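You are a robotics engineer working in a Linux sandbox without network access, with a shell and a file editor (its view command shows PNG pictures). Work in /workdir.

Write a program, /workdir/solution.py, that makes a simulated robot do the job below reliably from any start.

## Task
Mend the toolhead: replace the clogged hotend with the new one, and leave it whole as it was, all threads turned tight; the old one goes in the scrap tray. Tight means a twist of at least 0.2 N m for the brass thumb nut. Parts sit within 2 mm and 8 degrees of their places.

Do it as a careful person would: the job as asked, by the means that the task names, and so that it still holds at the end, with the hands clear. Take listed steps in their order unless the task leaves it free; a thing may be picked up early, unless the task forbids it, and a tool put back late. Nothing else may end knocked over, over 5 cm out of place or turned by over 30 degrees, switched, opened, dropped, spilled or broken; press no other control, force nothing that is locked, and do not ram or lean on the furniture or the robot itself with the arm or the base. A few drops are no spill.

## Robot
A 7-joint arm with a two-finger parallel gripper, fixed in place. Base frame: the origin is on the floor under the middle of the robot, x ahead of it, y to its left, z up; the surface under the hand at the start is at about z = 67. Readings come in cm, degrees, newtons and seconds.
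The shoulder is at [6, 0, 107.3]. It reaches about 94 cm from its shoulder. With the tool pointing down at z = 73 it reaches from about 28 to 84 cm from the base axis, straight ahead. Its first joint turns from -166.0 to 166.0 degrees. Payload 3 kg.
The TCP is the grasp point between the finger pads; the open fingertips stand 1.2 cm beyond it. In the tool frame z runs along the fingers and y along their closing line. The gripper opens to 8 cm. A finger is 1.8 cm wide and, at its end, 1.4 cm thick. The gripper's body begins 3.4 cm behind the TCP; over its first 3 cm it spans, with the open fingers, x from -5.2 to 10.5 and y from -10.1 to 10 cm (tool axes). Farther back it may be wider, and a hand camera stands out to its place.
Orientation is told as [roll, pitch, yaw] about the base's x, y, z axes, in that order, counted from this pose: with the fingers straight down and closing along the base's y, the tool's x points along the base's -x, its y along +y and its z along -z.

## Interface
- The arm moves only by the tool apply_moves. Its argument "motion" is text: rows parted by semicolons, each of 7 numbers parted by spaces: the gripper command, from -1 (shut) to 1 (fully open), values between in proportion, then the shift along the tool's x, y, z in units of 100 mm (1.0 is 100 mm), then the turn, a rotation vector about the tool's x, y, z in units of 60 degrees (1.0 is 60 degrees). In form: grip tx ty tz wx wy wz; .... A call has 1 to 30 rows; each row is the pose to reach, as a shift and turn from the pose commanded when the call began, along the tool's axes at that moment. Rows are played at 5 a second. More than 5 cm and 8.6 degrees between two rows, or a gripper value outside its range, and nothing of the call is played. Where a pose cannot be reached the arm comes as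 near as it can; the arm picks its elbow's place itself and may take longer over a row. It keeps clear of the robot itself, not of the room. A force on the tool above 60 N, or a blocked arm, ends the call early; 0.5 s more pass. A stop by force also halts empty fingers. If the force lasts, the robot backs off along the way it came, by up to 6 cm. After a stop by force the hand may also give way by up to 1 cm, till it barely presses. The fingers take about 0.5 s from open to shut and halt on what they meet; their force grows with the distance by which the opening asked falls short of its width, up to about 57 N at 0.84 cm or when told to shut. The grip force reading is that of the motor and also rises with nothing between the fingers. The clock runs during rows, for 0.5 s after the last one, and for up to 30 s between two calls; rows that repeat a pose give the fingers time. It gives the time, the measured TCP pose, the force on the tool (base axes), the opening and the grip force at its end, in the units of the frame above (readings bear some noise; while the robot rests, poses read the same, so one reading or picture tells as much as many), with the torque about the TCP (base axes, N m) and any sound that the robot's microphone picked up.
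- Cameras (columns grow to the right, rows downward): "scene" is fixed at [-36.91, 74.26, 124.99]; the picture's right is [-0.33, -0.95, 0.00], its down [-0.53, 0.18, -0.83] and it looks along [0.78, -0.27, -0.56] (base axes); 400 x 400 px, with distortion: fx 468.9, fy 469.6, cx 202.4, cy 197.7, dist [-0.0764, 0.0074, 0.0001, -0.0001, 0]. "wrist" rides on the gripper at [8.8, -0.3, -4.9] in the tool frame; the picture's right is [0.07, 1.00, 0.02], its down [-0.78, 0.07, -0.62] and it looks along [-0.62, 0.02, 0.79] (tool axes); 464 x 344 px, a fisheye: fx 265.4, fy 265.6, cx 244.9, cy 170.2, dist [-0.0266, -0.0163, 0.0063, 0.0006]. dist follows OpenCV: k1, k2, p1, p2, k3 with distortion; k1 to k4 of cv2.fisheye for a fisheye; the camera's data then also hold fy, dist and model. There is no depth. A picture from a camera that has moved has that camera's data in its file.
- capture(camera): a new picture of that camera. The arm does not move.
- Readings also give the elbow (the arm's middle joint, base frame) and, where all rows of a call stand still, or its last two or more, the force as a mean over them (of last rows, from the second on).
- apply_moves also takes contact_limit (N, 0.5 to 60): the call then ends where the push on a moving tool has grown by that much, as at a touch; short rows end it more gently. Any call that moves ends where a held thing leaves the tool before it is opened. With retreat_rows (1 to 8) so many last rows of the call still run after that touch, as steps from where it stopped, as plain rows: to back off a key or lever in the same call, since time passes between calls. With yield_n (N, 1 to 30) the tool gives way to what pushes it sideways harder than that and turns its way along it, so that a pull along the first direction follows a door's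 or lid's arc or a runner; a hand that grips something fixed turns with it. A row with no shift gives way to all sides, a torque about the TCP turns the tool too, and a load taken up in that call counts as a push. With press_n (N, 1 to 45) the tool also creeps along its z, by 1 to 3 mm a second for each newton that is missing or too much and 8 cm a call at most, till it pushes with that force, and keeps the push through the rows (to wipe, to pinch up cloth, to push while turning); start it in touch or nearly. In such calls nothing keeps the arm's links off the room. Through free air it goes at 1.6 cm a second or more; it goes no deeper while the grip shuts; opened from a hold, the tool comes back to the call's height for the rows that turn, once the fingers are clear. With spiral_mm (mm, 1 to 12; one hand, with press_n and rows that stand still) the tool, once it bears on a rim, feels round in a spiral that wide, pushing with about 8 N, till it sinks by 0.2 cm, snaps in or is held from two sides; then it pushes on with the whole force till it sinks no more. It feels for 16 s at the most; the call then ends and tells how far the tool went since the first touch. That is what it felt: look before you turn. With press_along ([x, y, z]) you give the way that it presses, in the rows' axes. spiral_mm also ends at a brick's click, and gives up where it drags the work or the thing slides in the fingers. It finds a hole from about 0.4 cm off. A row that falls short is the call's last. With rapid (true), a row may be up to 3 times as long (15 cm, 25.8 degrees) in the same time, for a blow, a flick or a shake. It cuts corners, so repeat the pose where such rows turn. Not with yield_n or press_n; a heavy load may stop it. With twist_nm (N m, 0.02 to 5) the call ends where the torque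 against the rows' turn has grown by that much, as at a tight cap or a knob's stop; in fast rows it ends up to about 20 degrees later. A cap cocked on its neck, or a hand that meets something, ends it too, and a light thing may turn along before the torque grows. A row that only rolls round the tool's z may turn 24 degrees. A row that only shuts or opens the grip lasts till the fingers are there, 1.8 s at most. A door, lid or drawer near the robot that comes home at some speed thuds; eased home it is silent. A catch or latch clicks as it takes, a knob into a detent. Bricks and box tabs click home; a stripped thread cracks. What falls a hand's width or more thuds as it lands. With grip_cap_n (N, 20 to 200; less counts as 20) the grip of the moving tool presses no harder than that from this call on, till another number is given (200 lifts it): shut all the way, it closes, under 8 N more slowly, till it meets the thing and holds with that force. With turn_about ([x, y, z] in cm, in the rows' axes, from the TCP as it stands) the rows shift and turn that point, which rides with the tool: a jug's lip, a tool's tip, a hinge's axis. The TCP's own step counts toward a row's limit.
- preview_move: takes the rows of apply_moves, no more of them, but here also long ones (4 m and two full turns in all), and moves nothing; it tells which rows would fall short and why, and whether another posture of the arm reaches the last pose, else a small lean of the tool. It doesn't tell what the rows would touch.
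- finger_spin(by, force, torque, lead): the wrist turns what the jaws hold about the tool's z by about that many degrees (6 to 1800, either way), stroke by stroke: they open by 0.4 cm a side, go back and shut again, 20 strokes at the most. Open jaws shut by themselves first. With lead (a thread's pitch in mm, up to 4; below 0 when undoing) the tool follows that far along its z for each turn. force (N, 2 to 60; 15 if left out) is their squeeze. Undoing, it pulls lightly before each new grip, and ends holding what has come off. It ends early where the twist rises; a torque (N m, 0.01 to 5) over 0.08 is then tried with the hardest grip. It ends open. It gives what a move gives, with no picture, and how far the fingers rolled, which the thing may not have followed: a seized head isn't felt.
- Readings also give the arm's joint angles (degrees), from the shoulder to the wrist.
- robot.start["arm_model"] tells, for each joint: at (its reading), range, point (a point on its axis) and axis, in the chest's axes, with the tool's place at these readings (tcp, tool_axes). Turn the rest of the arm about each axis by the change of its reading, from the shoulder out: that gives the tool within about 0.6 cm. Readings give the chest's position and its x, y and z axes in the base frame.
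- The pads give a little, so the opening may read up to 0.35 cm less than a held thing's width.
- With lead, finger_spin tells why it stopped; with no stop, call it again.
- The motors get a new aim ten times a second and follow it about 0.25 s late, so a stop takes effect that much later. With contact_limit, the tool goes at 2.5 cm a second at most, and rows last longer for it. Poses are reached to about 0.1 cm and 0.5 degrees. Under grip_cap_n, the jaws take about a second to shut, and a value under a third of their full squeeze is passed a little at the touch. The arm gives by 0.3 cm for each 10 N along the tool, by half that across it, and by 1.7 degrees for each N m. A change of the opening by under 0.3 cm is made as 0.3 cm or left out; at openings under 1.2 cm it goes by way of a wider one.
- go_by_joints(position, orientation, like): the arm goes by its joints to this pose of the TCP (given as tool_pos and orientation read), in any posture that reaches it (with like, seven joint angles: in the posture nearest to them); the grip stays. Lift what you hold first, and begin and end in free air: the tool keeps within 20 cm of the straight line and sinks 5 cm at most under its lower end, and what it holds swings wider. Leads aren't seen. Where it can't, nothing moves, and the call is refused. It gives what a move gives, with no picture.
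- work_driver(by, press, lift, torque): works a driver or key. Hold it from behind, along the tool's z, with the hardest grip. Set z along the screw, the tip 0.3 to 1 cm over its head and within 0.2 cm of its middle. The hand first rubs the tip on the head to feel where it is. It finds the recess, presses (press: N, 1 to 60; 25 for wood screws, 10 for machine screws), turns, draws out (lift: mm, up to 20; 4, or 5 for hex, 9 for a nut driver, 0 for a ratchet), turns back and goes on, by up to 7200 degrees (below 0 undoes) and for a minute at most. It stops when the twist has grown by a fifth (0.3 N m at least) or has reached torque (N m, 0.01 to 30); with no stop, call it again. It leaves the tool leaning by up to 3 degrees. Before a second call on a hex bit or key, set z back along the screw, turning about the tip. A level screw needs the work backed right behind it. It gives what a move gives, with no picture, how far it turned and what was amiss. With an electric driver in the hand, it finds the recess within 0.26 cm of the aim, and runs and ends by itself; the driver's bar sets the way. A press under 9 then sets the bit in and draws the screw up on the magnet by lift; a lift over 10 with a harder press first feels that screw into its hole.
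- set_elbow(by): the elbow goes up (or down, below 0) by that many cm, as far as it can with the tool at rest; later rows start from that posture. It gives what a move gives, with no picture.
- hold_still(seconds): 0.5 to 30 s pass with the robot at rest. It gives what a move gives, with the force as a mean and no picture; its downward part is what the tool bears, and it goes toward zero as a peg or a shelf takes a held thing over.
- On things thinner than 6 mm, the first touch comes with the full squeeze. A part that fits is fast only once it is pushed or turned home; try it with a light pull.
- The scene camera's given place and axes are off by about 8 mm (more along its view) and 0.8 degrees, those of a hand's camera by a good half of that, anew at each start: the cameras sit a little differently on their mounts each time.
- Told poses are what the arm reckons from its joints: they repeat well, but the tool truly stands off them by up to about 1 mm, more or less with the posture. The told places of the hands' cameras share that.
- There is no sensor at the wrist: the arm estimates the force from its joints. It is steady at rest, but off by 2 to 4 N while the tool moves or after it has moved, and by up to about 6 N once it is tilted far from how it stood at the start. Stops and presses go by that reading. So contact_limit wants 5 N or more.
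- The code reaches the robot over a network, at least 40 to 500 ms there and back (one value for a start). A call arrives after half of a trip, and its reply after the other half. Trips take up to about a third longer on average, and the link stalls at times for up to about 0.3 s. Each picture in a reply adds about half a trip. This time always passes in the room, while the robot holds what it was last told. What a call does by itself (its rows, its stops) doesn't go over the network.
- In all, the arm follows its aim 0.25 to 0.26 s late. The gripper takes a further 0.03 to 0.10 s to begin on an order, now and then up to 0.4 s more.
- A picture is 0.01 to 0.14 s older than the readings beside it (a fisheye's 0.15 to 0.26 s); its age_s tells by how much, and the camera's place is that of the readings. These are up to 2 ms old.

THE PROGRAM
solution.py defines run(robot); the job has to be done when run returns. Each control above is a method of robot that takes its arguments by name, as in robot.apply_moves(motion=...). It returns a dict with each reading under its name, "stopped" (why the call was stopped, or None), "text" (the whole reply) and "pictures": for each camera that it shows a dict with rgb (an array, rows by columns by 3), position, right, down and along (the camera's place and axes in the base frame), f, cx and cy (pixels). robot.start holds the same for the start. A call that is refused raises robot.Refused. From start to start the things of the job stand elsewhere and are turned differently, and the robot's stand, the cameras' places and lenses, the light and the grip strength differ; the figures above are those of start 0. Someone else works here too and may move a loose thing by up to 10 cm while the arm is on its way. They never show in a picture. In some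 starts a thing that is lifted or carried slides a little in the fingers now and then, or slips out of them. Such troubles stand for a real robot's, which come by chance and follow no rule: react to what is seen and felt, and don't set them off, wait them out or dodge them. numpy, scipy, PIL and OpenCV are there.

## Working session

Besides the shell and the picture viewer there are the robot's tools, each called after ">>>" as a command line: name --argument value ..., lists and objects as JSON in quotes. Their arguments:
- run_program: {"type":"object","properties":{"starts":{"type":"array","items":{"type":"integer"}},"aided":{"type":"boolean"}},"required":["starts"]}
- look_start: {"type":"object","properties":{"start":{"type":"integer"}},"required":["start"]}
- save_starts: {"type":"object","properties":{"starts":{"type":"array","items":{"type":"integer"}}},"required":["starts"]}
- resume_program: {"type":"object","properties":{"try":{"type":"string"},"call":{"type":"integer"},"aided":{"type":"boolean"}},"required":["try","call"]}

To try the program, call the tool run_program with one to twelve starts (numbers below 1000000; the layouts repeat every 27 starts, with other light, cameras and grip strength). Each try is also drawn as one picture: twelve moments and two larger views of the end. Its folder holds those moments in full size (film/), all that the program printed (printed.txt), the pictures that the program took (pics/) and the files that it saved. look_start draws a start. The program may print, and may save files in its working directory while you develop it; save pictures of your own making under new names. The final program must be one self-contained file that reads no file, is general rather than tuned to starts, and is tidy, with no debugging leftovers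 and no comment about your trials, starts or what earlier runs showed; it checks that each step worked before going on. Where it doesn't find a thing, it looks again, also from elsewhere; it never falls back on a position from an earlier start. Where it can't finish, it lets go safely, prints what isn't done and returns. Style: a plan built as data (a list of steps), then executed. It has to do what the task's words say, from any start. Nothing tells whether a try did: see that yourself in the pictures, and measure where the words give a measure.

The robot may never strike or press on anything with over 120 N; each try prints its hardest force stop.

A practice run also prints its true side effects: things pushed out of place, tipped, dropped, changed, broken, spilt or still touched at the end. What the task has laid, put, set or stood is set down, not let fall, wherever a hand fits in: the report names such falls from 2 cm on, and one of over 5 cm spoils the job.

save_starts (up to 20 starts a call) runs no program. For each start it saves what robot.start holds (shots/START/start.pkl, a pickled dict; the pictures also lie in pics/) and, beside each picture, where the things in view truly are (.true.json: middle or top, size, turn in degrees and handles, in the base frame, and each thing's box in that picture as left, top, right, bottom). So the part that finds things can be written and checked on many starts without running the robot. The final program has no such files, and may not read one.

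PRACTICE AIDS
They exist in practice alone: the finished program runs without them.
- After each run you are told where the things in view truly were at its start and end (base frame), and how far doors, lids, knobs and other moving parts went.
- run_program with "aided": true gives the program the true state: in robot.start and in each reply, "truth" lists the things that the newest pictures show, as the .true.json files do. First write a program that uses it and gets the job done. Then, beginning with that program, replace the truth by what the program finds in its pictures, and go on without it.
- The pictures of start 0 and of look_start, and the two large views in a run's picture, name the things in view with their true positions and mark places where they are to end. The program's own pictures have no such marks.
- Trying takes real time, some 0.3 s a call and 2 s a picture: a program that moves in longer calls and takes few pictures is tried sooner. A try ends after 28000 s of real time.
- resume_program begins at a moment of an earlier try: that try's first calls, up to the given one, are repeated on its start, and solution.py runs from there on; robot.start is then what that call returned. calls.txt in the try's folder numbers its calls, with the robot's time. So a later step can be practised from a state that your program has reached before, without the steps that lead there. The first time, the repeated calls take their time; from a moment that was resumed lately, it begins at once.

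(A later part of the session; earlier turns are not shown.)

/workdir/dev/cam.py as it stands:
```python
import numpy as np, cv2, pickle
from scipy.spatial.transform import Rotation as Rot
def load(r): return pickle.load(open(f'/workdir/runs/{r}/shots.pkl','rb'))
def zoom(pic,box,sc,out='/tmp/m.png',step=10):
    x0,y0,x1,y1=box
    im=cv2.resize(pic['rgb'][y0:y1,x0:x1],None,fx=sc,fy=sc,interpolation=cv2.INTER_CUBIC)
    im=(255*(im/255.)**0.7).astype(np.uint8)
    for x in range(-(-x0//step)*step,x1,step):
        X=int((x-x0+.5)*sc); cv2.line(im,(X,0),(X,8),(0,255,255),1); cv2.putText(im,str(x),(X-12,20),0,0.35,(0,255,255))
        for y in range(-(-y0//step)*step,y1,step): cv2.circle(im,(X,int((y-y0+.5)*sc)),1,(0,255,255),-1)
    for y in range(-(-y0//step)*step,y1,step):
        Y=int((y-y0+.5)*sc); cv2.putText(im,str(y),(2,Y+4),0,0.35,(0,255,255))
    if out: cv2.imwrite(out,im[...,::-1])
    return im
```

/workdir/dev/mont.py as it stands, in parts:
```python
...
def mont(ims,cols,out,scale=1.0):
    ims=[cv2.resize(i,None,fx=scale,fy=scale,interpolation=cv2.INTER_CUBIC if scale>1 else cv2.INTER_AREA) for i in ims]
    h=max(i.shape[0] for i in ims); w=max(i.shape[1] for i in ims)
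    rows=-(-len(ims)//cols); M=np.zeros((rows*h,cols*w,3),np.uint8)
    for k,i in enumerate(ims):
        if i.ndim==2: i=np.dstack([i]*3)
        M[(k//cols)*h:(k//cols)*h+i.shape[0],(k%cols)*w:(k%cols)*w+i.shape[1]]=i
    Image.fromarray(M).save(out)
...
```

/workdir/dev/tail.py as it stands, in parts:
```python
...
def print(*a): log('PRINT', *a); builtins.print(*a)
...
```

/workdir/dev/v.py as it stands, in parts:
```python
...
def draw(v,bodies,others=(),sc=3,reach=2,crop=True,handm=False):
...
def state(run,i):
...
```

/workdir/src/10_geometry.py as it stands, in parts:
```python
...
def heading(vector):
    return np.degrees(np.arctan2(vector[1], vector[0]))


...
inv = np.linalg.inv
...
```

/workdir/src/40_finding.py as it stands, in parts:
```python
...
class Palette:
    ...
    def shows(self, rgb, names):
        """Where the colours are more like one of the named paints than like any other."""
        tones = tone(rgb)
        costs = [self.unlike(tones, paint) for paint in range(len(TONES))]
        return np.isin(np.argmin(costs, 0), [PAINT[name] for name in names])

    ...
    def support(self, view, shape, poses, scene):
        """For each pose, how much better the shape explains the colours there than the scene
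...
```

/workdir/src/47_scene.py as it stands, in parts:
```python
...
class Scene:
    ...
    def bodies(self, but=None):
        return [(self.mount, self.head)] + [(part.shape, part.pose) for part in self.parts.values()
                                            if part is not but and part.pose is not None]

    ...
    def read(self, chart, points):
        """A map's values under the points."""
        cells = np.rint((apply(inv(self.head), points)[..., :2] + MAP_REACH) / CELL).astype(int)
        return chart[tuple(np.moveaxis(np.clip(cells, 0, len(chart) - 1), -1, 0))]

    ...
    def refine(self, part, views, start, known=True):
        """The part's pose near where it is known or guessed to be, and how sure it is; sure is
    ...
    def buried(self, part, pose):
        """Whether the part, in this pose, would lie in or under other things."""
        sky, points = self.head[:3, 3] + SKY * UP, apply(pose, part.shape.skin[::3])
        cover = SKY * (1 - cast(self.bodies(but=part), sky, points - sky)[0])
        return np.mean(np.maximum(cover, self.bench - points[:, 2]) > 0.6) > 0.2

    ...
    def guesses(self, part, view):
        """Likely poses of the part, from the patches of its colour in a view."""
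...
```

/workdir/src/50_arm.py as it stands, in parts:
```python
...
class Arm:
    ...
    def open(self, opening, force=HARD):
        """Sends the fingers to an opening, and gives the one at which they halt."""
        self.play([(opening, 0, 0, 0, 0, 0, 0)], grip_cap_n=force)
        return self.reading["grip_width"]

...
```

```bash
cd /workdir && cat > /tmp/t8.py <<'EOF'
exec(open('/workdir/dev/v.py').read())
ims=[]
for run,i,name in (('033_start23',48,'clogged hotend'),('033_start26',22,'clogged hotend'),('033_start23',18,'right nut')):
    vs=[state(run,i+k)[0] for k in range(3)]; sc=state(run,i+3)[1]; part=sc.parts[name]; H=inv(sc.head)
    VERB=True; print(run,'known',(H@part.pose)[:3,3],heading((H@part.pose)[:,0])); P,s=sc.refine(part,vs,part.pose); print([sc.palette.support(v,part.shape,[P],sc.bodies(but=part)) for v in vs],sc.buried(part,P)); VERB=False
    for v in vs:
        print([(np.round((H@g)[:3,3],1).tolist(),round(heading((H@g)[:,0]))) for g in sc.guesses(part,v)])
        im=draw(v,[(part.shape,P)],sc.bodies(but=part),sc=1,crop=False)
        m=np.uint8(sc.palette.shows(v.rgb,part.marks)); cv2.drawContours(im,cv2.findContours(cv2.morphologyEx(m,cv2.MORPH_OPEN,np.ones((3,3))),0,1)[0],-1,(0,255,255),1); ims.append(im)
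mont(ims,3,'/tmp/m.png')
EOF
python /tmp/t8.py
```

```text
033_start23 known [25.02 -7.19  0.84] 139.834427334926
refine clogged hotend True [-0.01  0.04  0.01  0.    0.01  0.1 ] [0.03 0.02 0.02] 3.1630042718282363
[array([-1.93]), array([-1.85]), array([-0.97])] False
[]
[]
[([0.6, -15.3, 1.0], -162), ([-0.6, -16.2, 1.0], -147), ([0.6, -15.4, 1.0], -147), ([-0.9, -15.8, 1.0], -162), ([1.2, -15.0, 1.0], 33), ([1.6, -15.3, 2.1], -147), ([1.5, -15.2, 2.1], -162), ([1.2, -14.9, 1.0], 48)]
033_start26 known [ 6.33 10.79  1.17] 22.165557217537046
refine clogged hotend True [ 0.   -0.   -0.02  0.65 -1.1  -0.1 ] [0.47 0.53 0.35] 0.04682944178080554
[array([2.17]), array([1.94]), array([1.37])] False
[([4.3, 10.4, 1.3], -85), ([6.2, 11.7, 1.1], -25), ([4.4, 10.4, 1.1], -85), ([6.1, 11.7, 1.3], -25), ([4.9, 10.6, 1.1], -70), ([6.3, 12.2, 1.1], -10), ([6.3, 12.2, 1.3], -10), ([4.9, 10.5, 1.3], -70)]
[([4.7, 10.3, 1.1], -85), ([4.1, 10.3, 1.1], -100), ([4.4, 12.8, 1.1], 95), ([4.6, 12.8, 1.1], 80), ([4.5, 12.0, 1.1], -85), ([4.4, 12.0, 1.1], -100), ([5.2, 10.4, 1.1], -70), ([6.6, 12.0, 1.1], -10)]
[]
033_start23 known [-0.04 -4.46  4.5 ] 166.35266825997863
refine right nut True [-0.    0.01 -0.   -0.28  0.1  -0.01] [0.77 0.73 0.87] 0.8118755461242615
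[array([2.31]), array([2.1]), array([2.34])] False
[]
[]
[]
```

View /tmp/m.png

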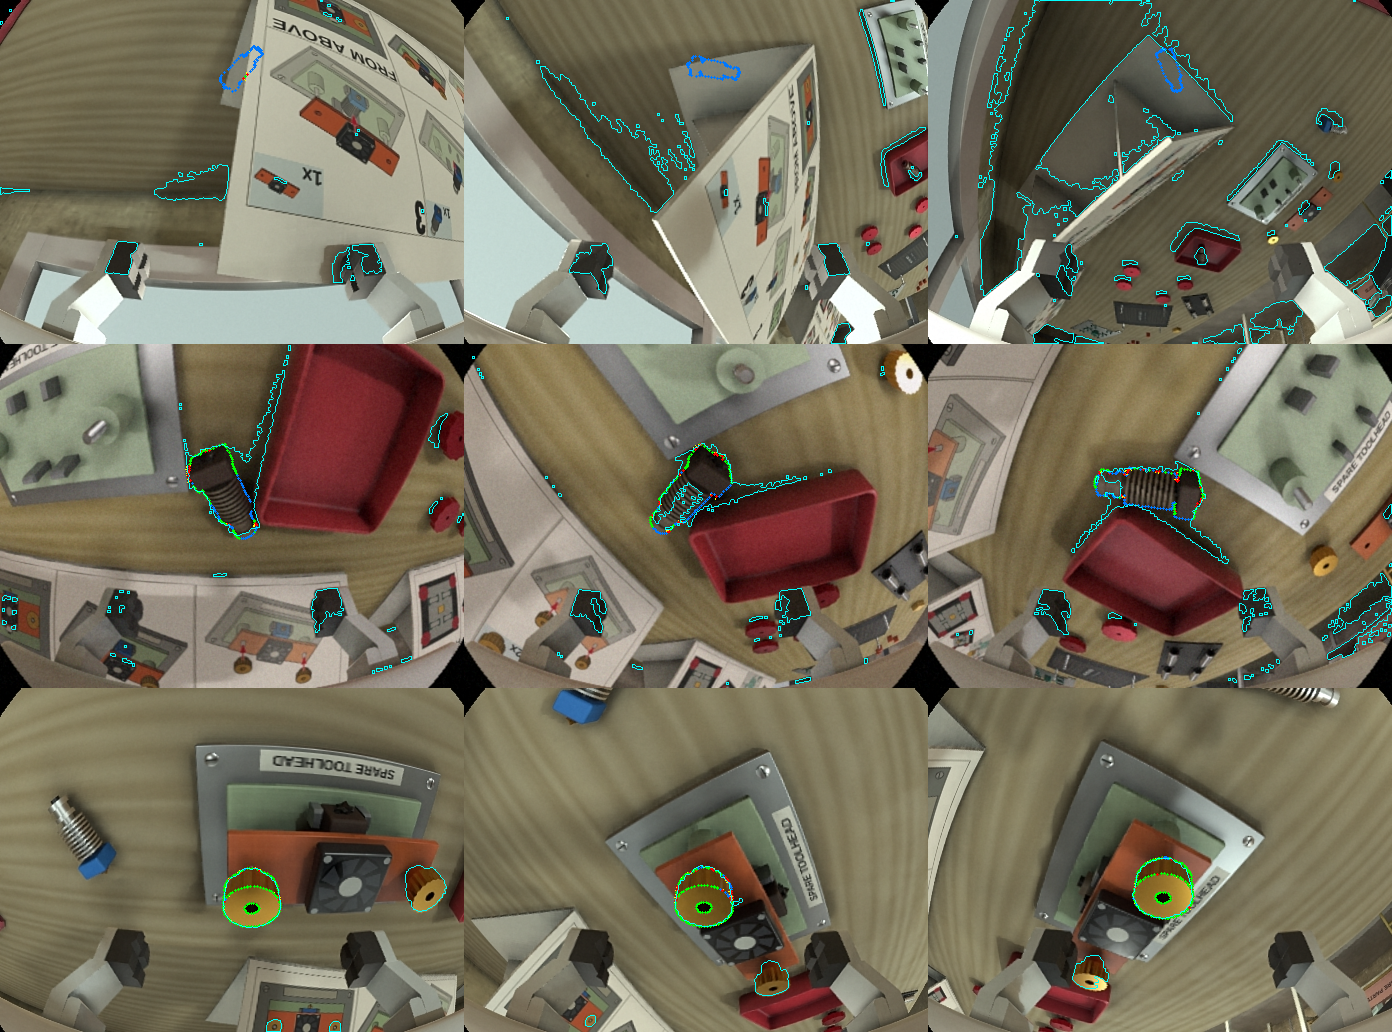

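```bash
cd /workdir && wc -l src/* && cat src/10_geometry.py src/20_shapes.py src/30_camera.py
```

```text
   63 src/10_geometry.py
  189 src/20_shapes.py
  135 src/30_camera.py
   93 src/40_finding.py
  119 src/45_parts.py
  208 src/47_scene.py
  168 src/50_arm.py
  248 src/60_handler.py
  257 src/70_job.py
   46 src/80_plan.py
 1526 total
import itertools
import statistics

import cv2
import numpy as np
from scipy import ndimage
from scipy.spatial.transform import Rotation


# ---------------------------------------------------------------- geometry (cm, degrees)

def shift(x=0.0, y=0.0, z=0.0):
    pose = np.eye(4)
    pose[:3, 3] = x, y, z
    return pose


def turn(x=0.0, y=0.0, z=0.0):
    """The rotation by a rotation vector, as a pose."""
    pose = np.eye(4)
    pose[:3, :3] = cv2.Rodrigues(np.radians([x, y, z], dtype=float))[0]
    return pose


def rotation_vector(pose):
    return Rotation.from_matrix(pose[:3, :3]).as_rotvec(degrees=True)


def grow(scale):
    return np.diag([scale, scale, scale, 1.0])


def apply(pose, points):
    return np.asarray(points, float) @ pose[:3, :3].T + pose[:3, 3]


def unit(vectors):
    return vectors / (np.linalg.norm(vectors, axis=-1, keepdims=True) + 1e-12)


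def wrap(angle):
    return (angle + 180.0) % 360.0 - 180.0


def heading(vector):
    return np.degrees(np.arctan2(vector[1], vector[0]))


def angle_between(a, b):
    return np.degrees(np.arccos(np.clip(unit(a) @ unit(b), -1, 1)))


inv = np.linalg.inv
norm = np.linalg.norm
UP = np.array([0.0, 0.0, 1.0])
DOWN = np.diag([-1.0, 1.0, -1.0, 1.0])  # the tool's axes with the fingers straight down
SHOULDER, ARM_REACH = np.array([6.0, 0.0, 107.3]), 90.0


def tool_pose(reading):
    pose = shift(*reading["tool_pos"])
    pose[:3, :3] = Rotation.from_euler("xyz", reading["orientation"], degrees=True).as_matrix()
    return pose @ DOWN


# ---------------------------------------------------------------- what things look like

def tone(rgb):
    """Colours as (brightness, red against green, yellow against blue) on a log scale, where
    a colour cast is a mere offset."""
    mix = np.array([[0.2, 0.2, 0.2], [0.707, -0.707, 0.0], [0.408, 0.408, -0.816]], np.float32)
    return np.log(np.maximum(np.asarray(rgb, np.float32), 0) + 10) @ mix.T


# The usual tone of each paint, counted from white.
PAINTS = {
    "bench": (-0.15, 0.07, 0.22), "paper": (-0.22, 0.03, 0.06), "white": (0.0, 0.0, 0.0),
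    "grey": (-0.2, -0.01, -0.04), "green": (-0.15, -0.07, 0.06), "slate": (-0.57, -0.01, 0.0),
    "steel": (-0.31, 0.02, 0.02), "orange": (-0.43, 0.37, 0.64), "black": (-0.8, 0.0, -0.04),
    "brass": (-0.45, 0.17, 0.9), "knurl": (-0.73, 0.41, 1.2), "hole": (-1.2, 0.25, 0.65),
    "blue": (-0.4, -0.34, -0.63), "burnt": (-0.78, 0.11, 0.15), "red": (-0.55, 0.64, 0.47),
    "hand": (-0.22, 0.03, 0.06),
}
TONES = np.array(list(PAINTS.values()), np.float32)
PAINT = {name: index for index, name in enumerate(PAINTS)}


def box(paint, x, y, z):
    return paint, (x, y, z), (0, 0, 0)


def post(paint, x, y, radius, z):
    return paint, ((x - radius, x + radius), (y - radius, y + radius), z), (1, 1, 0)


def rod(paint, x, radius):
    return paint, (x, (-radius, radius), (-radius, radius)), (0, 1, 1)


class Shape:
    """A thing made of painted boxes and cylinders."""

    def __init__(self, solids, scale=1.0):
        paints, spans, rounds = zip(*solids)
        spans = scale * np.array(spans, float)
        self.paint = np.array([PAINT[paint] for paint in paints])
        self.middle, self.half = spans.mean(2), np.ptp(spans, axis=2) / 2
        self.round = np.array(rounds, bool)
        self.radius = norm(np.abs(spans).max(2), axis=1).max()
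        self.skin = self.outline(np.full(3, 50.0), 0.4)[0]

    def cast(self, pose, origin, rays):
        """How far each ray goes till it meets the shape, and the paint that it meets."""
        back = inv(pose)
        origin, rays = apply(back, origin), rays @ back[:3, :3].T
        near = norm(np.cross(unit(rays), origin), axis=1) < self.radius
        start = (origin - self.middle) / self.half
        way = rays[near, None] / self.half + 1e-12
        a = (way ** 2 * self.round).sum(2) + 1e-12
        b = (way * start * self.round).sum(2)
        root = b * b - a * ((start ** 2 * self.round).sum(1) - 1)
        chord = np.sqrt(np.maximum(root, 0))
        enter = np.maximum((-start / way - 1 / np.abs(way)).max(2), (-b - chord) / a)
        leave = np.minimum((-start / way + 1 / np.abs(way)).min(2), (-b + chord) / a)
        hits = np.where((root > 0) & (enter < leave) & (enter > 0), enter, np.inf)
        depth, paint = np.full(len(rays), np.inf), np.zeros(len(rays), int)
        depth[near], paint[near] = hits.min(1), self.paint[hits.argmin(1)]
        return depth, paint

    def outline(self, eye, spacing):
        """Points, with their directions, on the edges and on the contours as seen from eye."""
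        points, along, axes = [], [], np.eye(3)
        for middle, half, curved in zip(self.middle, self.half, self.round):
            if curved.any():
                (u, v), (axis,) = axes[curved], axes[~curved]
                count = int(2 * np.pi * (half @ u) / spacing) + 6
                angles = np.linspace(0, 2 * np.pi, count, endpoint=False)[:, None]
                for end in (-1, 1) if half @ axis > 0.02 else (0,):
                    points.append(middle + half * (np.cos(angles) * u + np.sin(angles) * v + end * axis))
                    along.append(np.cos(angles) * v - np.sin(angles) * u)
                seen = (eye - middle) / half
                graze = np.arccos(1 / max(np.hypot(seen @ u, seen @ v), 1.0))
                sides = np.arctan2(seen @ v, seen @ u) + np.array([-graze, graze])
                lines = [(np.cos(side) * u + np.sin(side) * v, axis) for side in sides]
            else:
                lines = [(a * axes[i - 1] + b * axes[i - 2], axes[i])
                         for i in range(3) for a in (-1, 1) for b in (-1, 1)]
            for corner, axis in lines:
                count = int(2 * (half @ axis) / spacing)
                places = (2 * np.arange(count)[:, None] + 1) / max(count, 1) - 1
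                points.append(middle + half * (corner + places * axis))
                along.append(np.tile(axis, (count, 1)))
        return np.vstack(points), np.vstack(along)


def cast(bodies, origin, rays):
    """The depth and the paint of the nearest of these bodies, (shape, pose), along each ray."""
    depth, paint = np.full(len(rays), np.inf), np.full(len(rays), PAINT["bench"])
    for shape, pose in bodies:
        reach, hit = shape.cast(pose, origin, rays)
        paint = np.where(reach < depth, hit, paint)
        depth = np.minimum(depth, reach)
    return depth, paint


# The toolhead's design, for a shroud 12 cm long; its true size is measured. The x axis runs along
# the hotend away from the nozzle, y along the shroud, and z up from the bench.
SIDES = (-1, 1)
STUD_Y, STUD_TOP, POST_TOP = 4.85, 4.87, 3.67
CRADLE = np.array([-0.05, 0.0, 2.45])
PLATE_TOP, FAN_TOP, NUT_TOP = 0.41, 1.5, 1.83
MOUNT = [
    box("grey", (-5.48, 5.52), (-7.68, 7.68), (0, 0.8)),
    box("white", (-5.33, -4.15), (-4.36, 4.36), (0.5, 0.82)),
    box("green", (-3.48, 3.85), (-6.05, 6.05), (1.31, 1.33)),
    *(post("green", 0, side * STUD_Y, 0.86, (1.33, POST_TOP)) for side in SIDES),
    *(post("steel", 0, side * STUD_Y, 0.28, (POST_TOP, STUD_TOP)) for side in SIDES),
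    *(box("slate", (-2.7, -1.65), (side * 1.15, side * 1.66), (1.33, 2.5)) for side in SIDES),
    *(box("slate", (2.0, 2.47), (side * 0.63, side * 1.75), (1.33, 3.16)) for side in SIDES),
]
SHROUD = [
    box("orange", (-2.13, 2.13), (-6.0, 6.0), (0, PLATE_TOP)),
    box("black", (-1.88, 1.88), (-1.88, 1.88), (PLATE_TOP, FAN_TOP)),
    post("white", 0, 0, 0.63, (FAN_TOP, FAN_TOP + 0.02)),
    *(post("white", 1.59 * a, 1.59 * b, 0.19, (FAN_TOP, FAN_TOP + 0.02)) for a in SIDES for b in SIDES),
    *(post("hole", 0, side * STUD_Y, 0.33, (PLATE_TOP, PLATE_TOP + 0.01)) for side in SIDES),
]
NUT = [
    post("knurl", 0, 0, 1.18, (0.79, NUT_TOP)),
    post("knurl", 0, 0, 0.7, (0, 0.79)),
    post("brass", 0, 0, 1.18, (NUT_TOP, NUT_TOP + 0.01)),
    post("hole", 0, 0, 0.3, (NUT_TOP, NUT_TOP + 0.02)),
    post("brass", 0, 0, 1.17, (0.78, 0.79)),
    post("brass", 0, 0, 0.69, (-0.01, 0)),
    post("hole", 0, 0, 0.3, (-0.02, 0)),
]


def hotend(block, body, nozzle):
    return [
        box(block, (-2.69, -1.6), (-1.04, 1.04), (-1.04, 1.04)),
        rod(nozzle, (-2.98, -2.69), 0.35),
        rod(nozzle, (-3.2, -2.98), 0.1),
        rod(body, (-1.38, 1.3), 1.05),
        rod(body, (-1.6, 2.56), 0.6),
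        rod(body, (1.65, 1.97), 0.75),
        rod(body, (2.56, 2.95), 0.75),
        rod("black", (2.95, 3.2), 0.33),
    ]


def tray(length, width, height):
    x, y, wall = length / 2, width / 2, 0.35
    return [
        box("red", (-x, x), (-y, y), (0, 0.4)),
        *(box("red", (side * x, side * (x - wall)), (-y, y), (0, height)) for side in SIDES),
        *(box("red", (-x, x), (side * y, side * (y - wall)), (0, height)) for side in SIDES),
    ]


# The hand in the tool's frame; a finger is counted from its pad.
TIP = 1.25
LEANS = (-28, 48)  # how far the hand can lean with its fingertips on the bench
FINGER = Shape([
    box("hand", (-0.95, 0.95), (0.0, 1.45), (-1.1, TIP)),
    box("hand", (-0.95, 0.95), (0.7, 2.2), (-2.2, -0.9)),
    box("hand", (-0.95, 0.95), (1.3, 3.2), (-3.4, -1.9)),
])
PALM = Shape([
    box("hand", (-2.6, 2.6), (-10.1, 10.1), (-6.4, -3.4)),
    box("hand", (-5.2, 0.0), (-5.0, 5.0), (-6.4, -4.6)),
])


def lattice(*spans):
    """Points, a centimetre apart at most, on the faces of a box."""
    steps = [np.linspace(low, high, int(high - low) + 2) for low, high in spans]
    points = np.stack(np.meshgrid(*steps), -1).reshape(-1, 3)
    return points[((points == points.min(0)) | (points == points.max(0))).any(1)]


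HAND_BULK = np.vstack([
    lattice((-2.6, 2.6), (-10.1, 10.1), (-9.0, -3.4)),  # the palm,
    lattice((-5.2, 0.0), (-5.0, 5.0), (-6.4, -4.6)),    # the camera's bracket,
    lattice((2.6, 10.5), (-3.0, 3.0), (-7.4, -4.4)),    # the camera
    lattice((-6.0, 6.0), (-6.0, 6.0), (-16.0, -6.4)),   # and the wrist
])


def hand(tool, opening):
    """The fingers and the palm as bodies."""
    return [(FINGER, tool @ turn(z=side) @ shift(y=opening / 2)) for side in (0, 180)] + [(PALM, tool)]


# ---------------------------------------------------------------- pictures

LENS_EDGE = 1.0  # the fisheye shows nothing farther than this from its axis (radians)


class View:
    """A picture with its lens, the camera's told pose and the hand as it stood."""

    def __init__(self, picture, hand=(), eye=np.eye(4)):
        self.rgb = np.asarray(picture["rgb"], np.float32)
        self.focal = np.array([picture["f"], picture.get("fy", picture["f"])])
        self.centre = np.array([picture["cx"], picture["cy"]])
        self.bend = np.r_[picture["dist"][3::-1], 1.0]
        axes = np.array([picture["right"], picture["down"], picture["along"]]).T
        self.told = shift(*picture["position"])
        self.told[:3, :3] = Rotation.from_matrix(axes).as_matrix()
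        self.hand = list(hand)
        self.eye = eye

    @property
    def pose(self):
        return self.told @ self.eye

    def project(self, points):
        local = apply(inv(self.pose), points)
        across = norm(local[..., :2], axis=-1, keepdims=True) + 1e-9
        angle = np.minimum(np.arctan2(across, local[..., 2:]), 1.5)
        bent = angle * np.polyval(self.bend, angle ** 2)
        return local[..., :2] / across * bent * self.focal + self.centre

    def rays(self, pixels):
        flat = (np.asarray(pixels, float) - self.centre) / self.focal
        bent = angle = norm(flat, axis=-1, keepdims=True) + 1e-9
        for _ in range(6):
            angle = bent / np.polyval(self.bend, np.minimum(angle, 1.5) ** 2)
        return np.concatenate([flat / bent * np.sin(angle), np.cos(angle)], -1) @ self.pose[:3, :3].T

    def on_level(self, pixels, z):
        """Where the rays through these pixels meet the level z."""
        origin, rays = self.pose[:3, 3], self.rays(pixels)
        return origin + rays * (z - origin[2]) / np.minimum(rays[..., 2:], -0.05)

    def covers(self, pixels, margin=3):
        size = np.array(self.rgb.shape[1::-1])
        framed = np.all((pixels >= margin) & (pixels <= size - 1 - margin), -1)
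        return framed & (norm((pixels - self.centre) / self.focal, axis=-1) < LENS_EDGE)

    def grid(self, step):
        """Every so-manieth pixel of the picture."""
        rows, columns = np.mgrid[0:self.rgb.shape[0]:step, 0:self.rgb.shape[1]:step]
        pixels = np.column_stack([columns.ravel(), rows.ravel()])
        return pixels[self.covers(pixels)]

    def colours(self, pixels):
        flat = np.asarray(pixels, np.float32).reshape(-1, 2)
        grid = np.resize(flat, (len(flat) // 1024 + 1, 1024, 2))
        found = cv2.remap(self.rgb, grid, None, cv2.INTER_CUBIC, borderMode=cv2.BORDER_REPLICATE)
        return found.reshape(-1, 3)[:len(flat)].reshape(*np.shape(pixels)[:-1], 3)

    def paints(self, bodies, pixels):
        """The depth and the paint that these bodies and the hand would show at the pixels."""
        return cast([*bodies, *self.hand], self.pose[:3, 3], self.rays(pixels))

    def edges(self, body, bodies, reach, spacing):
        """The body's visible edge points, each with the normal and place of the picture's edge
        that matches it within reach (pixels), and how clear that edge is (0 to 1)."""
        shape, pose = body
        origin = self.pose[:3, 3]
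        local_eye = apply(inv(pose), origin)
        points, along = shape.outline(local_eye, spacing * norm(local_eye) / self.focal[0])
        pixels = self.project(apply(pose, points))
        keep = self.covers(pixels)
        points, along, pixels = points[keep], along[keep], pixels[keep]
        tangent = unit(self.project(apply(pose, points + 0.01 * along)) - pixels)
        normal = tangent[:, ::-1] * [1, -1]
        depth, paint = self.paints(bodies, np.vstack([pixels, pixels - normal, pixels + normal]))
        _, before, after = paint.reshape(3, -1)
        contrast = TONES[after] - TONES[before]
        keep = ((depth[:len(points)] > norm(apply(pose, points) - origin, axis=1) - 0.08)
                & (before != PAINT["hand"]) & (after != PAINT["hand"]) & (before != after))
        points, pixels, tangent, normal, contrast = (
            a[keep] for a in (points, pixels, tangent, normal, contrast))

        steps = np.arange(-reach - 2, reach + 2.1, 0.5)
        line = pixels[:, None] + steps[:, None] * normal[:, None]
        profile = sum(self.colours(line + side * tangent[:, None]) for side in (-1, 0, 1)) / 3
        toned = tone(profile)
        change = toned[:, 7:-1] - toned[:, 1:-7]
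        size = norm(contrast, axis=1)[:, None]
        rise = np.einsum("nkc,nc->nk", change, contrast) / size
        rise = np.maximum(rise, 0) ** 3 / ((change ** 2).sum(-1) + 1e-6) / size
        best = np.argmax(rise * np.exp(-0.7 * (steps[4:-4] / reach) ** 2), 1)
        rows = np.arange(len(best))[:, None]
        clear = np.clip(2.5 * rise[rows[:, 0], best], 0, 1)

        near = profile[rows, best[:, None] + np.arange(9)]
        slope = np.einsum("nkc,nc->nk", np.diff(near, axis=1), near[:, 7] - near[:, 1])
        slope = np.maximum(slope - 0.3 * slope.max(1, keepdims=True, initial=0), 0) + 1e-6
        offset = steps[best + 4] + slope @ np.arange(-1.75, 2, 0.5) / slope.sum(1)
        return points, normal, pixels + offset[:, None] * normal, clear


def fit(views, build, spread, reaches=(6, 4, 2, 2), others=(), spacing=3.0):
    """Moves modelled bodies until their edges lie on those in the views.

    build(x) gives the bodies, as (shape, pose), for the parameters x; these start at zero and
    are expected within spread. Returns x and the share of the outlines that each view confirms."""
    spread = np.asarray(spread, float)
    x = np.zeros(len(spread))
    for reach in reaches:
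        bodies = build(x)
        matches = [(view, i, *view.edges(body, [*bodies, *others], reach, spacing))
                   for view in views for i, body in enumerate(bodies)]
        clear = np.concatenate([match[-1] for match in matches])
        if len(clear) < 12:
            return x, np.zeros(len(views))

        def misses(x):
            bodies = build(x)
            return np.concatenate([
                ((view.project(apply(bodies[i][1], points)) - seen) * normal).sum(1)
                for view, i, points, normal, seen, _ in matches])

        miss = misses(x)
        slopes = np.array([(misses(x + nudge) - miss) / 0.01 for nudge in np.diag(0.01 * spread)]).T
        step = np.zeros(len(x))
        for width in np.geomspace(reach, 0.2 * reach, 8):
            weighted = slopes.T * (0.3 * clear ** 2 / (1 + ((miss + slopes @ step) / width) ** 2) ** 2)
            step = np.linalg.solve(weighted @ slopes + np.eye(len(x)), -weighted @ miss - x / spread)
        x = x + step * spread
    agreed = clear * (np.abs(misses(x)) < 1.0)
    source = np.concatenate([np.full(len(match[-1]), views.index(match[0])) for match in matches])
    return x, [agreed[source == i].sum() / max(np.sum(source == i), 12) for i in range(len(views))]
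```

```bash
cd /workdir && cat src/40_finding.py src/45_parts.py
```

```text
# ---------------------------------------------------------------- finding things

class Palette:
    """How the paints look in this light."""

    scatter = np.float32(np.abs(TONES) * [0, 0.15, 0.17] + [0.2, 0.025, 0.045])

    def __init__(self, view):
        pixels = view.grid(3)
        fingers = pixels[view.paints([], pixels)[1] == PAINT["hand"]]
        self.tones = TONES + np.median(tone(view.colours(fingers)), 0) - TONES[PAINT["hand"]]

    def learn(self, views, bodies):
        """Takes the tones from views of bodies whose poses are known."""
        paints = np.concatenate([view.paints(bodies, view.grid(4))[1] for view in views])
        tones = np.vstack([tone(view.colours(view.grid(4))) for view in views])
        for name in ("bench", "white", "grey", "green", "orange", "brass", "knurl"):
            self.tones[PAINT[name]] = np.median(tones[paints == PAINT[name]], 0)

    def unlike(self, tones, paints):
        """How unlike the tones are to the paints, as a negative log likelihood."""
        scatter = self.scatter[paints]
        distance = (((tones - self.tones[paints]) / scatter) ** 2).sum(-1)
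        return 2.5 * np.log1p(distance / 3) + np.log(scatter.prod(-1))

    def shows(self, rgb, names):
        """Where the colours are more like one of the named paints than like any other."""
        tones = tone(rgb)
        costs = [self.unlike(tones, paint) for paint in range(len(TONES))]
        return np.isin(np.argmin(costs, 0), [PAINT[name] for name in names])

    def blobs(self, view, names):
        """The pixels of each patch of the named paints, largest first."""
        labels, _ = ndimage.label(ndimage.binary_opening(self.shows(view.rgb, names), np.ones((3, 3))))
        patches = [np.column_stack(where[::-1])
                   for where in ndimage.value_indices(labels, ignore_value=0).values()]
        return sorted((patch for patch in patches if len(patch) >= 20 and view.covers(patch.mean(0))),
                      key=len, reverse=True)

    def support(self, view, shape, poses, scene):
        """For each pose, how much better the shape explains the colours there than the scene
        does without it, as a mean over its pixels."""
        place = poses[0][:3, 3]
        radius = 2 * shape.radius * view.focal[0] / norm(place - view.pose[:3, 3])
        pixels = view.grid(max(1, int(radius / 22)))
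        pixels = pixels[norm(pixels - view.project(place), axis=1) < radius]
        tones, rays = tone(view.colours(pixels)), view.rays(pixels)
        behind, paints = view.paints(scene, pixels)
        without, gains = self.unlike(tones, paints), []
        for pose in poses:
            depth, paints = shape.cast(pose, view.pose[:3, 3], rays)
            seen = depth < behind
            gain = np.clip(without[seen] - self.unlike(tones[seen], paints[seen]), -3, 3)
            gains.append(gain.sum() / (seen.sum() + 10))
        return np.array(gains)


UNIT_SHAPES = [Shape(MOUNT), Shape(SHROUD), Shape(NUT), Shape(NUT)]


def assembly(pose, slack=(0.1, 0.1)):
    """The bodies of the whole toolhead; slack is how far each nut stands above its seat."""
    nuts = [shift(0, side * STUD_Y, POST_TOP + PLATE_TOP + gap) for side, gap in zip(SIDES, slack)]
    return [(shape, pose @ seat) for shape, seat in zip(UNIT_SHAPES, [shift(), shift(z=POST_TOP), *nuts])]


def spot_toolhead(view, palette):
    """The toolhead's pose in one view, taken to be of the design's size, or None. It is known by
    two brass nuts with orange between them, and from its drawings by the bench around it."""
    best, most = None, 0.5
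    camera = view.pose[:3, 3]
    nuts = [view.on_level(patch.mean(0), camera[2] - 1) - camera
            for patch in palette.blobs(view, ["brass"])[:25]]
    plate = [(x, y, POST_TOP + PLATE_TOP) for x in (-1.7, -1, 1, 1.7) for y in (-3.3, -2.6, 2.6, 3.3)]
    around = [(x, y, 0) for x in (-8, 8) for y in range(-9, 10, 2)]
    for first, second in itertools.permutations(nuts, 2):
        middle, drop = (first + second) / 2, 2 * STUD_Y / (norm(second - first) + 1e-6)
        start = (shift(*camera + middle * drop) @ turn(z=heading(second - first) - 90)
                 @ shift(z=-POST_TOP - PLATE_TOP - NUT_TOP))
        orange, paper = (palette.shows(view.colours(view.project(apply(start, points))), names).mean()
                         for points, names in ((plate, ["orange", "knurl"]), (around, ["paper"])))
        if not 12 < drop < 65 or orange < 0.4 or paper > 0.6:
            continue

        def build(x):
            return assembly(shift(*middle * x[0]) @ start @ shift(x[1], x[2]) @ turn(z=x[3]))

        x, (confirmed,) = fit([view], build, [3, 1, 1, 5], (5, 3, 2, 2))
        if confirmed > most:
            best, most = build(x)[0][1], confirmed
    return best


# ---------------------------------------------------------------- the loose things

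class Part:
    """A loose thing, and where it was last seen. Each kind tells how it is found and held."""

    solids = []             # its design
    marks = []              # the paints by which it is spotted,
    middles = []            # where a patch of them may have its middle,
    area = (0, 0)           # and how small and large it may be (square cm)
    least = 0.25            # the share of its outline that has to be seen
    rests = [turn()]        # the ways in which it can lie
    yaws = range(0, 360, 15)
    holds = []              # (point between the pads, width there, fingertips' reach past it)
    spins, rolls, leans = (0, 180), (0,), (0,)  # how the hand may stand to it; 0 is square
    entry = 0.0             # how deep it enters its seat,
    sway = 0.0              # how far it is wiggled to find the way in,
    leeway = 0.14           # and how far off it may then seem to sit
    nudges = [(0, 0), (0, 0), (0.06, 0), (-0.06, 0), (0, 0.06), (0, -0.06), (0.12, 0), (-0.12, 0)]

    def __init__(self, name, size, seat=None, parking=(-12, -6)):
        self.name, self.size, self.seat, self.parking = name, size, seat, parking
        self.shape = Shape(self.solids, size)
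        self.pose = None

    def righted(self, pose):
        """Of the poses (in the toolhead's frame) that look alike, the one nearest to how the part is used."""
        return pose

    def gripped(self, grip):
        """A pose in the tool's frame as the pads make it: midway between them, and along them."""
        closing = grip[1, :3]
        grip = grip @ turn(*np.degrees(np.cross(unit(self.pinched(closing)), closing)))
        return shift(y=-grip[1, 3]) @ grip

    def pinched(self, closing):
        """The direction, in the part's frame and near to closing, in which the pads can press it."""
        return np.round(closing)

    def settled(self, pose):
        """A measured pose, rid of a slight tilt in which the part would not stay."""
        return pose

    def grips(self):
        """The ways to hold it: (drawback, its pose in the tool's frame, its width there)."""
        for (index, (point, width, reach)), spin, roll, lean in itertools.product(
                enumerate(self.holds), self.spins, self.rolls, self.leans):
            tool = (shift(*self.size * np.array(point)) @ turn(x=roll) @ turn(z=spin) @ DOWN
                    @ turn(y=lean) @ shift(z=self.size * reach - TIP))
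            lasting = lean - np.clip(lean, *LEANS)  # the tilt with which it could be set down at best
            yield 25 * index + abs(roll) + abs(lean) + 5 * abs(lasting), inv(tool), self.size * width

    def is_square(self, grip):
        """Whether it can be fitted from this pose in the tool's frame."""
        point = apply(grip, self.size * np.array(self.holds[0][0]))
        return (abs(grip[1, 2]) < 0.1 and abs(grip[0, 2]) < 0.2 and grip[2, 2] < 0 and grip[0, 0] < -0.9
                and abs(point[0]) < 0.5 and TIP - 1.2 < point[2] < TIP)


class Nut(Part):
    solids, marks, middles, area = NUT, ["brass", "knurl"], [(0, 0, 1.2)], (1.2, 9)
    rests = [turn(y=tilt) for tilt in range(0, 181, 30)]
    holds = [((0, 0, 1.31), 2.3, 0.5)]
    spins, leans = range(0, 360, 30), range(-180, 180, 5)

    def righted(self, pose):
        return pose @ turn(z=heading(pose[2]))

    def gripped(self, grip):
        return super().gripped(grip @ turn(z=heading(grip[1]) - 90))


class Shroud(Part):
    solids, marks, area, least = SHROUD, ["orange"], (6, 60), 0.4
    middles = [(0, 0, PLATE_TOP), (0, 3.9, PLATE_TOP)]
    holds = [((0, 0, 1.0), 3.76, 0.35)]
    spins = (0, 90, 180, 270)
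    entry = STUD_TOP - POST_TOP

    def righted(self, pose):
        return pose if pose[0, 0] > 0 else pose @ turn(z=180)


class Hotend(Part):
    solids, marks, middles, area = hotend("blue", "steel", "brass"), ["blue"], [(-2.15, 0, 0)], (0.8, 9)
    holds = [*(((x, 0, 0), 2.05, 0.7) for x in (0, -0.7, 0.7, -2.2)),
             ((2.4, 0, 0), 1.45, 0.6), ((-2.2, 0, 0), 2.05, 0.0)]
    rolls, leans = (0, -5, 5, -10, 10, -18, 18, -30, 30, -45, 45), (0, -12, 12, -24, 24, -36, 36, 46)
    entry, sway, leeway = 1.2, 0.16, 0.25
    nudges = [(0, 0), (0, 0), (-0.12, 0), (0.12, 0), (0, 0.1), (0, -0.1)]

    def righted(self, pose):
        return max((pose @ turn(x=roll) for roll in range(0, 360, 90)), key=lambda same: same[2, 2])

    def pinched(self, closing):
        return closing * [0, 1, 1]

    def settled(self, pose):
        roll = wrap(4 * heading(pose[2, 2:0:-1])) / 4
        return pose @ turn(x=-roll) if abs(roll) < 12 else pose


class CloggedHotend(Hotend):
    solids, marks, area = hotend("burnt", "burnt", "burnt"), ["burnt", "hole"], (3, 40)
    middles = [(-0.4, 0, 0), (-2.0, 0, 0)]


class Tray(Part):
    marks, middles, area, least, yaws = ["red"], [(0, 0, 1.3)], (35, 200), 0.4, range(0, 180, 10)

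    def __init__(self, name, measures):
        self.solids = tray(*measures)
        super().__init__(name, 1.0)

    def contains(self, part):
        """Whether the part lies within the walls, with its middle under the rim."""
        points, corner = apply(inv(self.pose) @ part.pose, part.shape.skin), self.shape.skin.max(0)
        return np.all(np.abs(points[:, :2]) < corner[:2] + 0.4) and points[:, 2].mean() < corner[2] - 0.3
```

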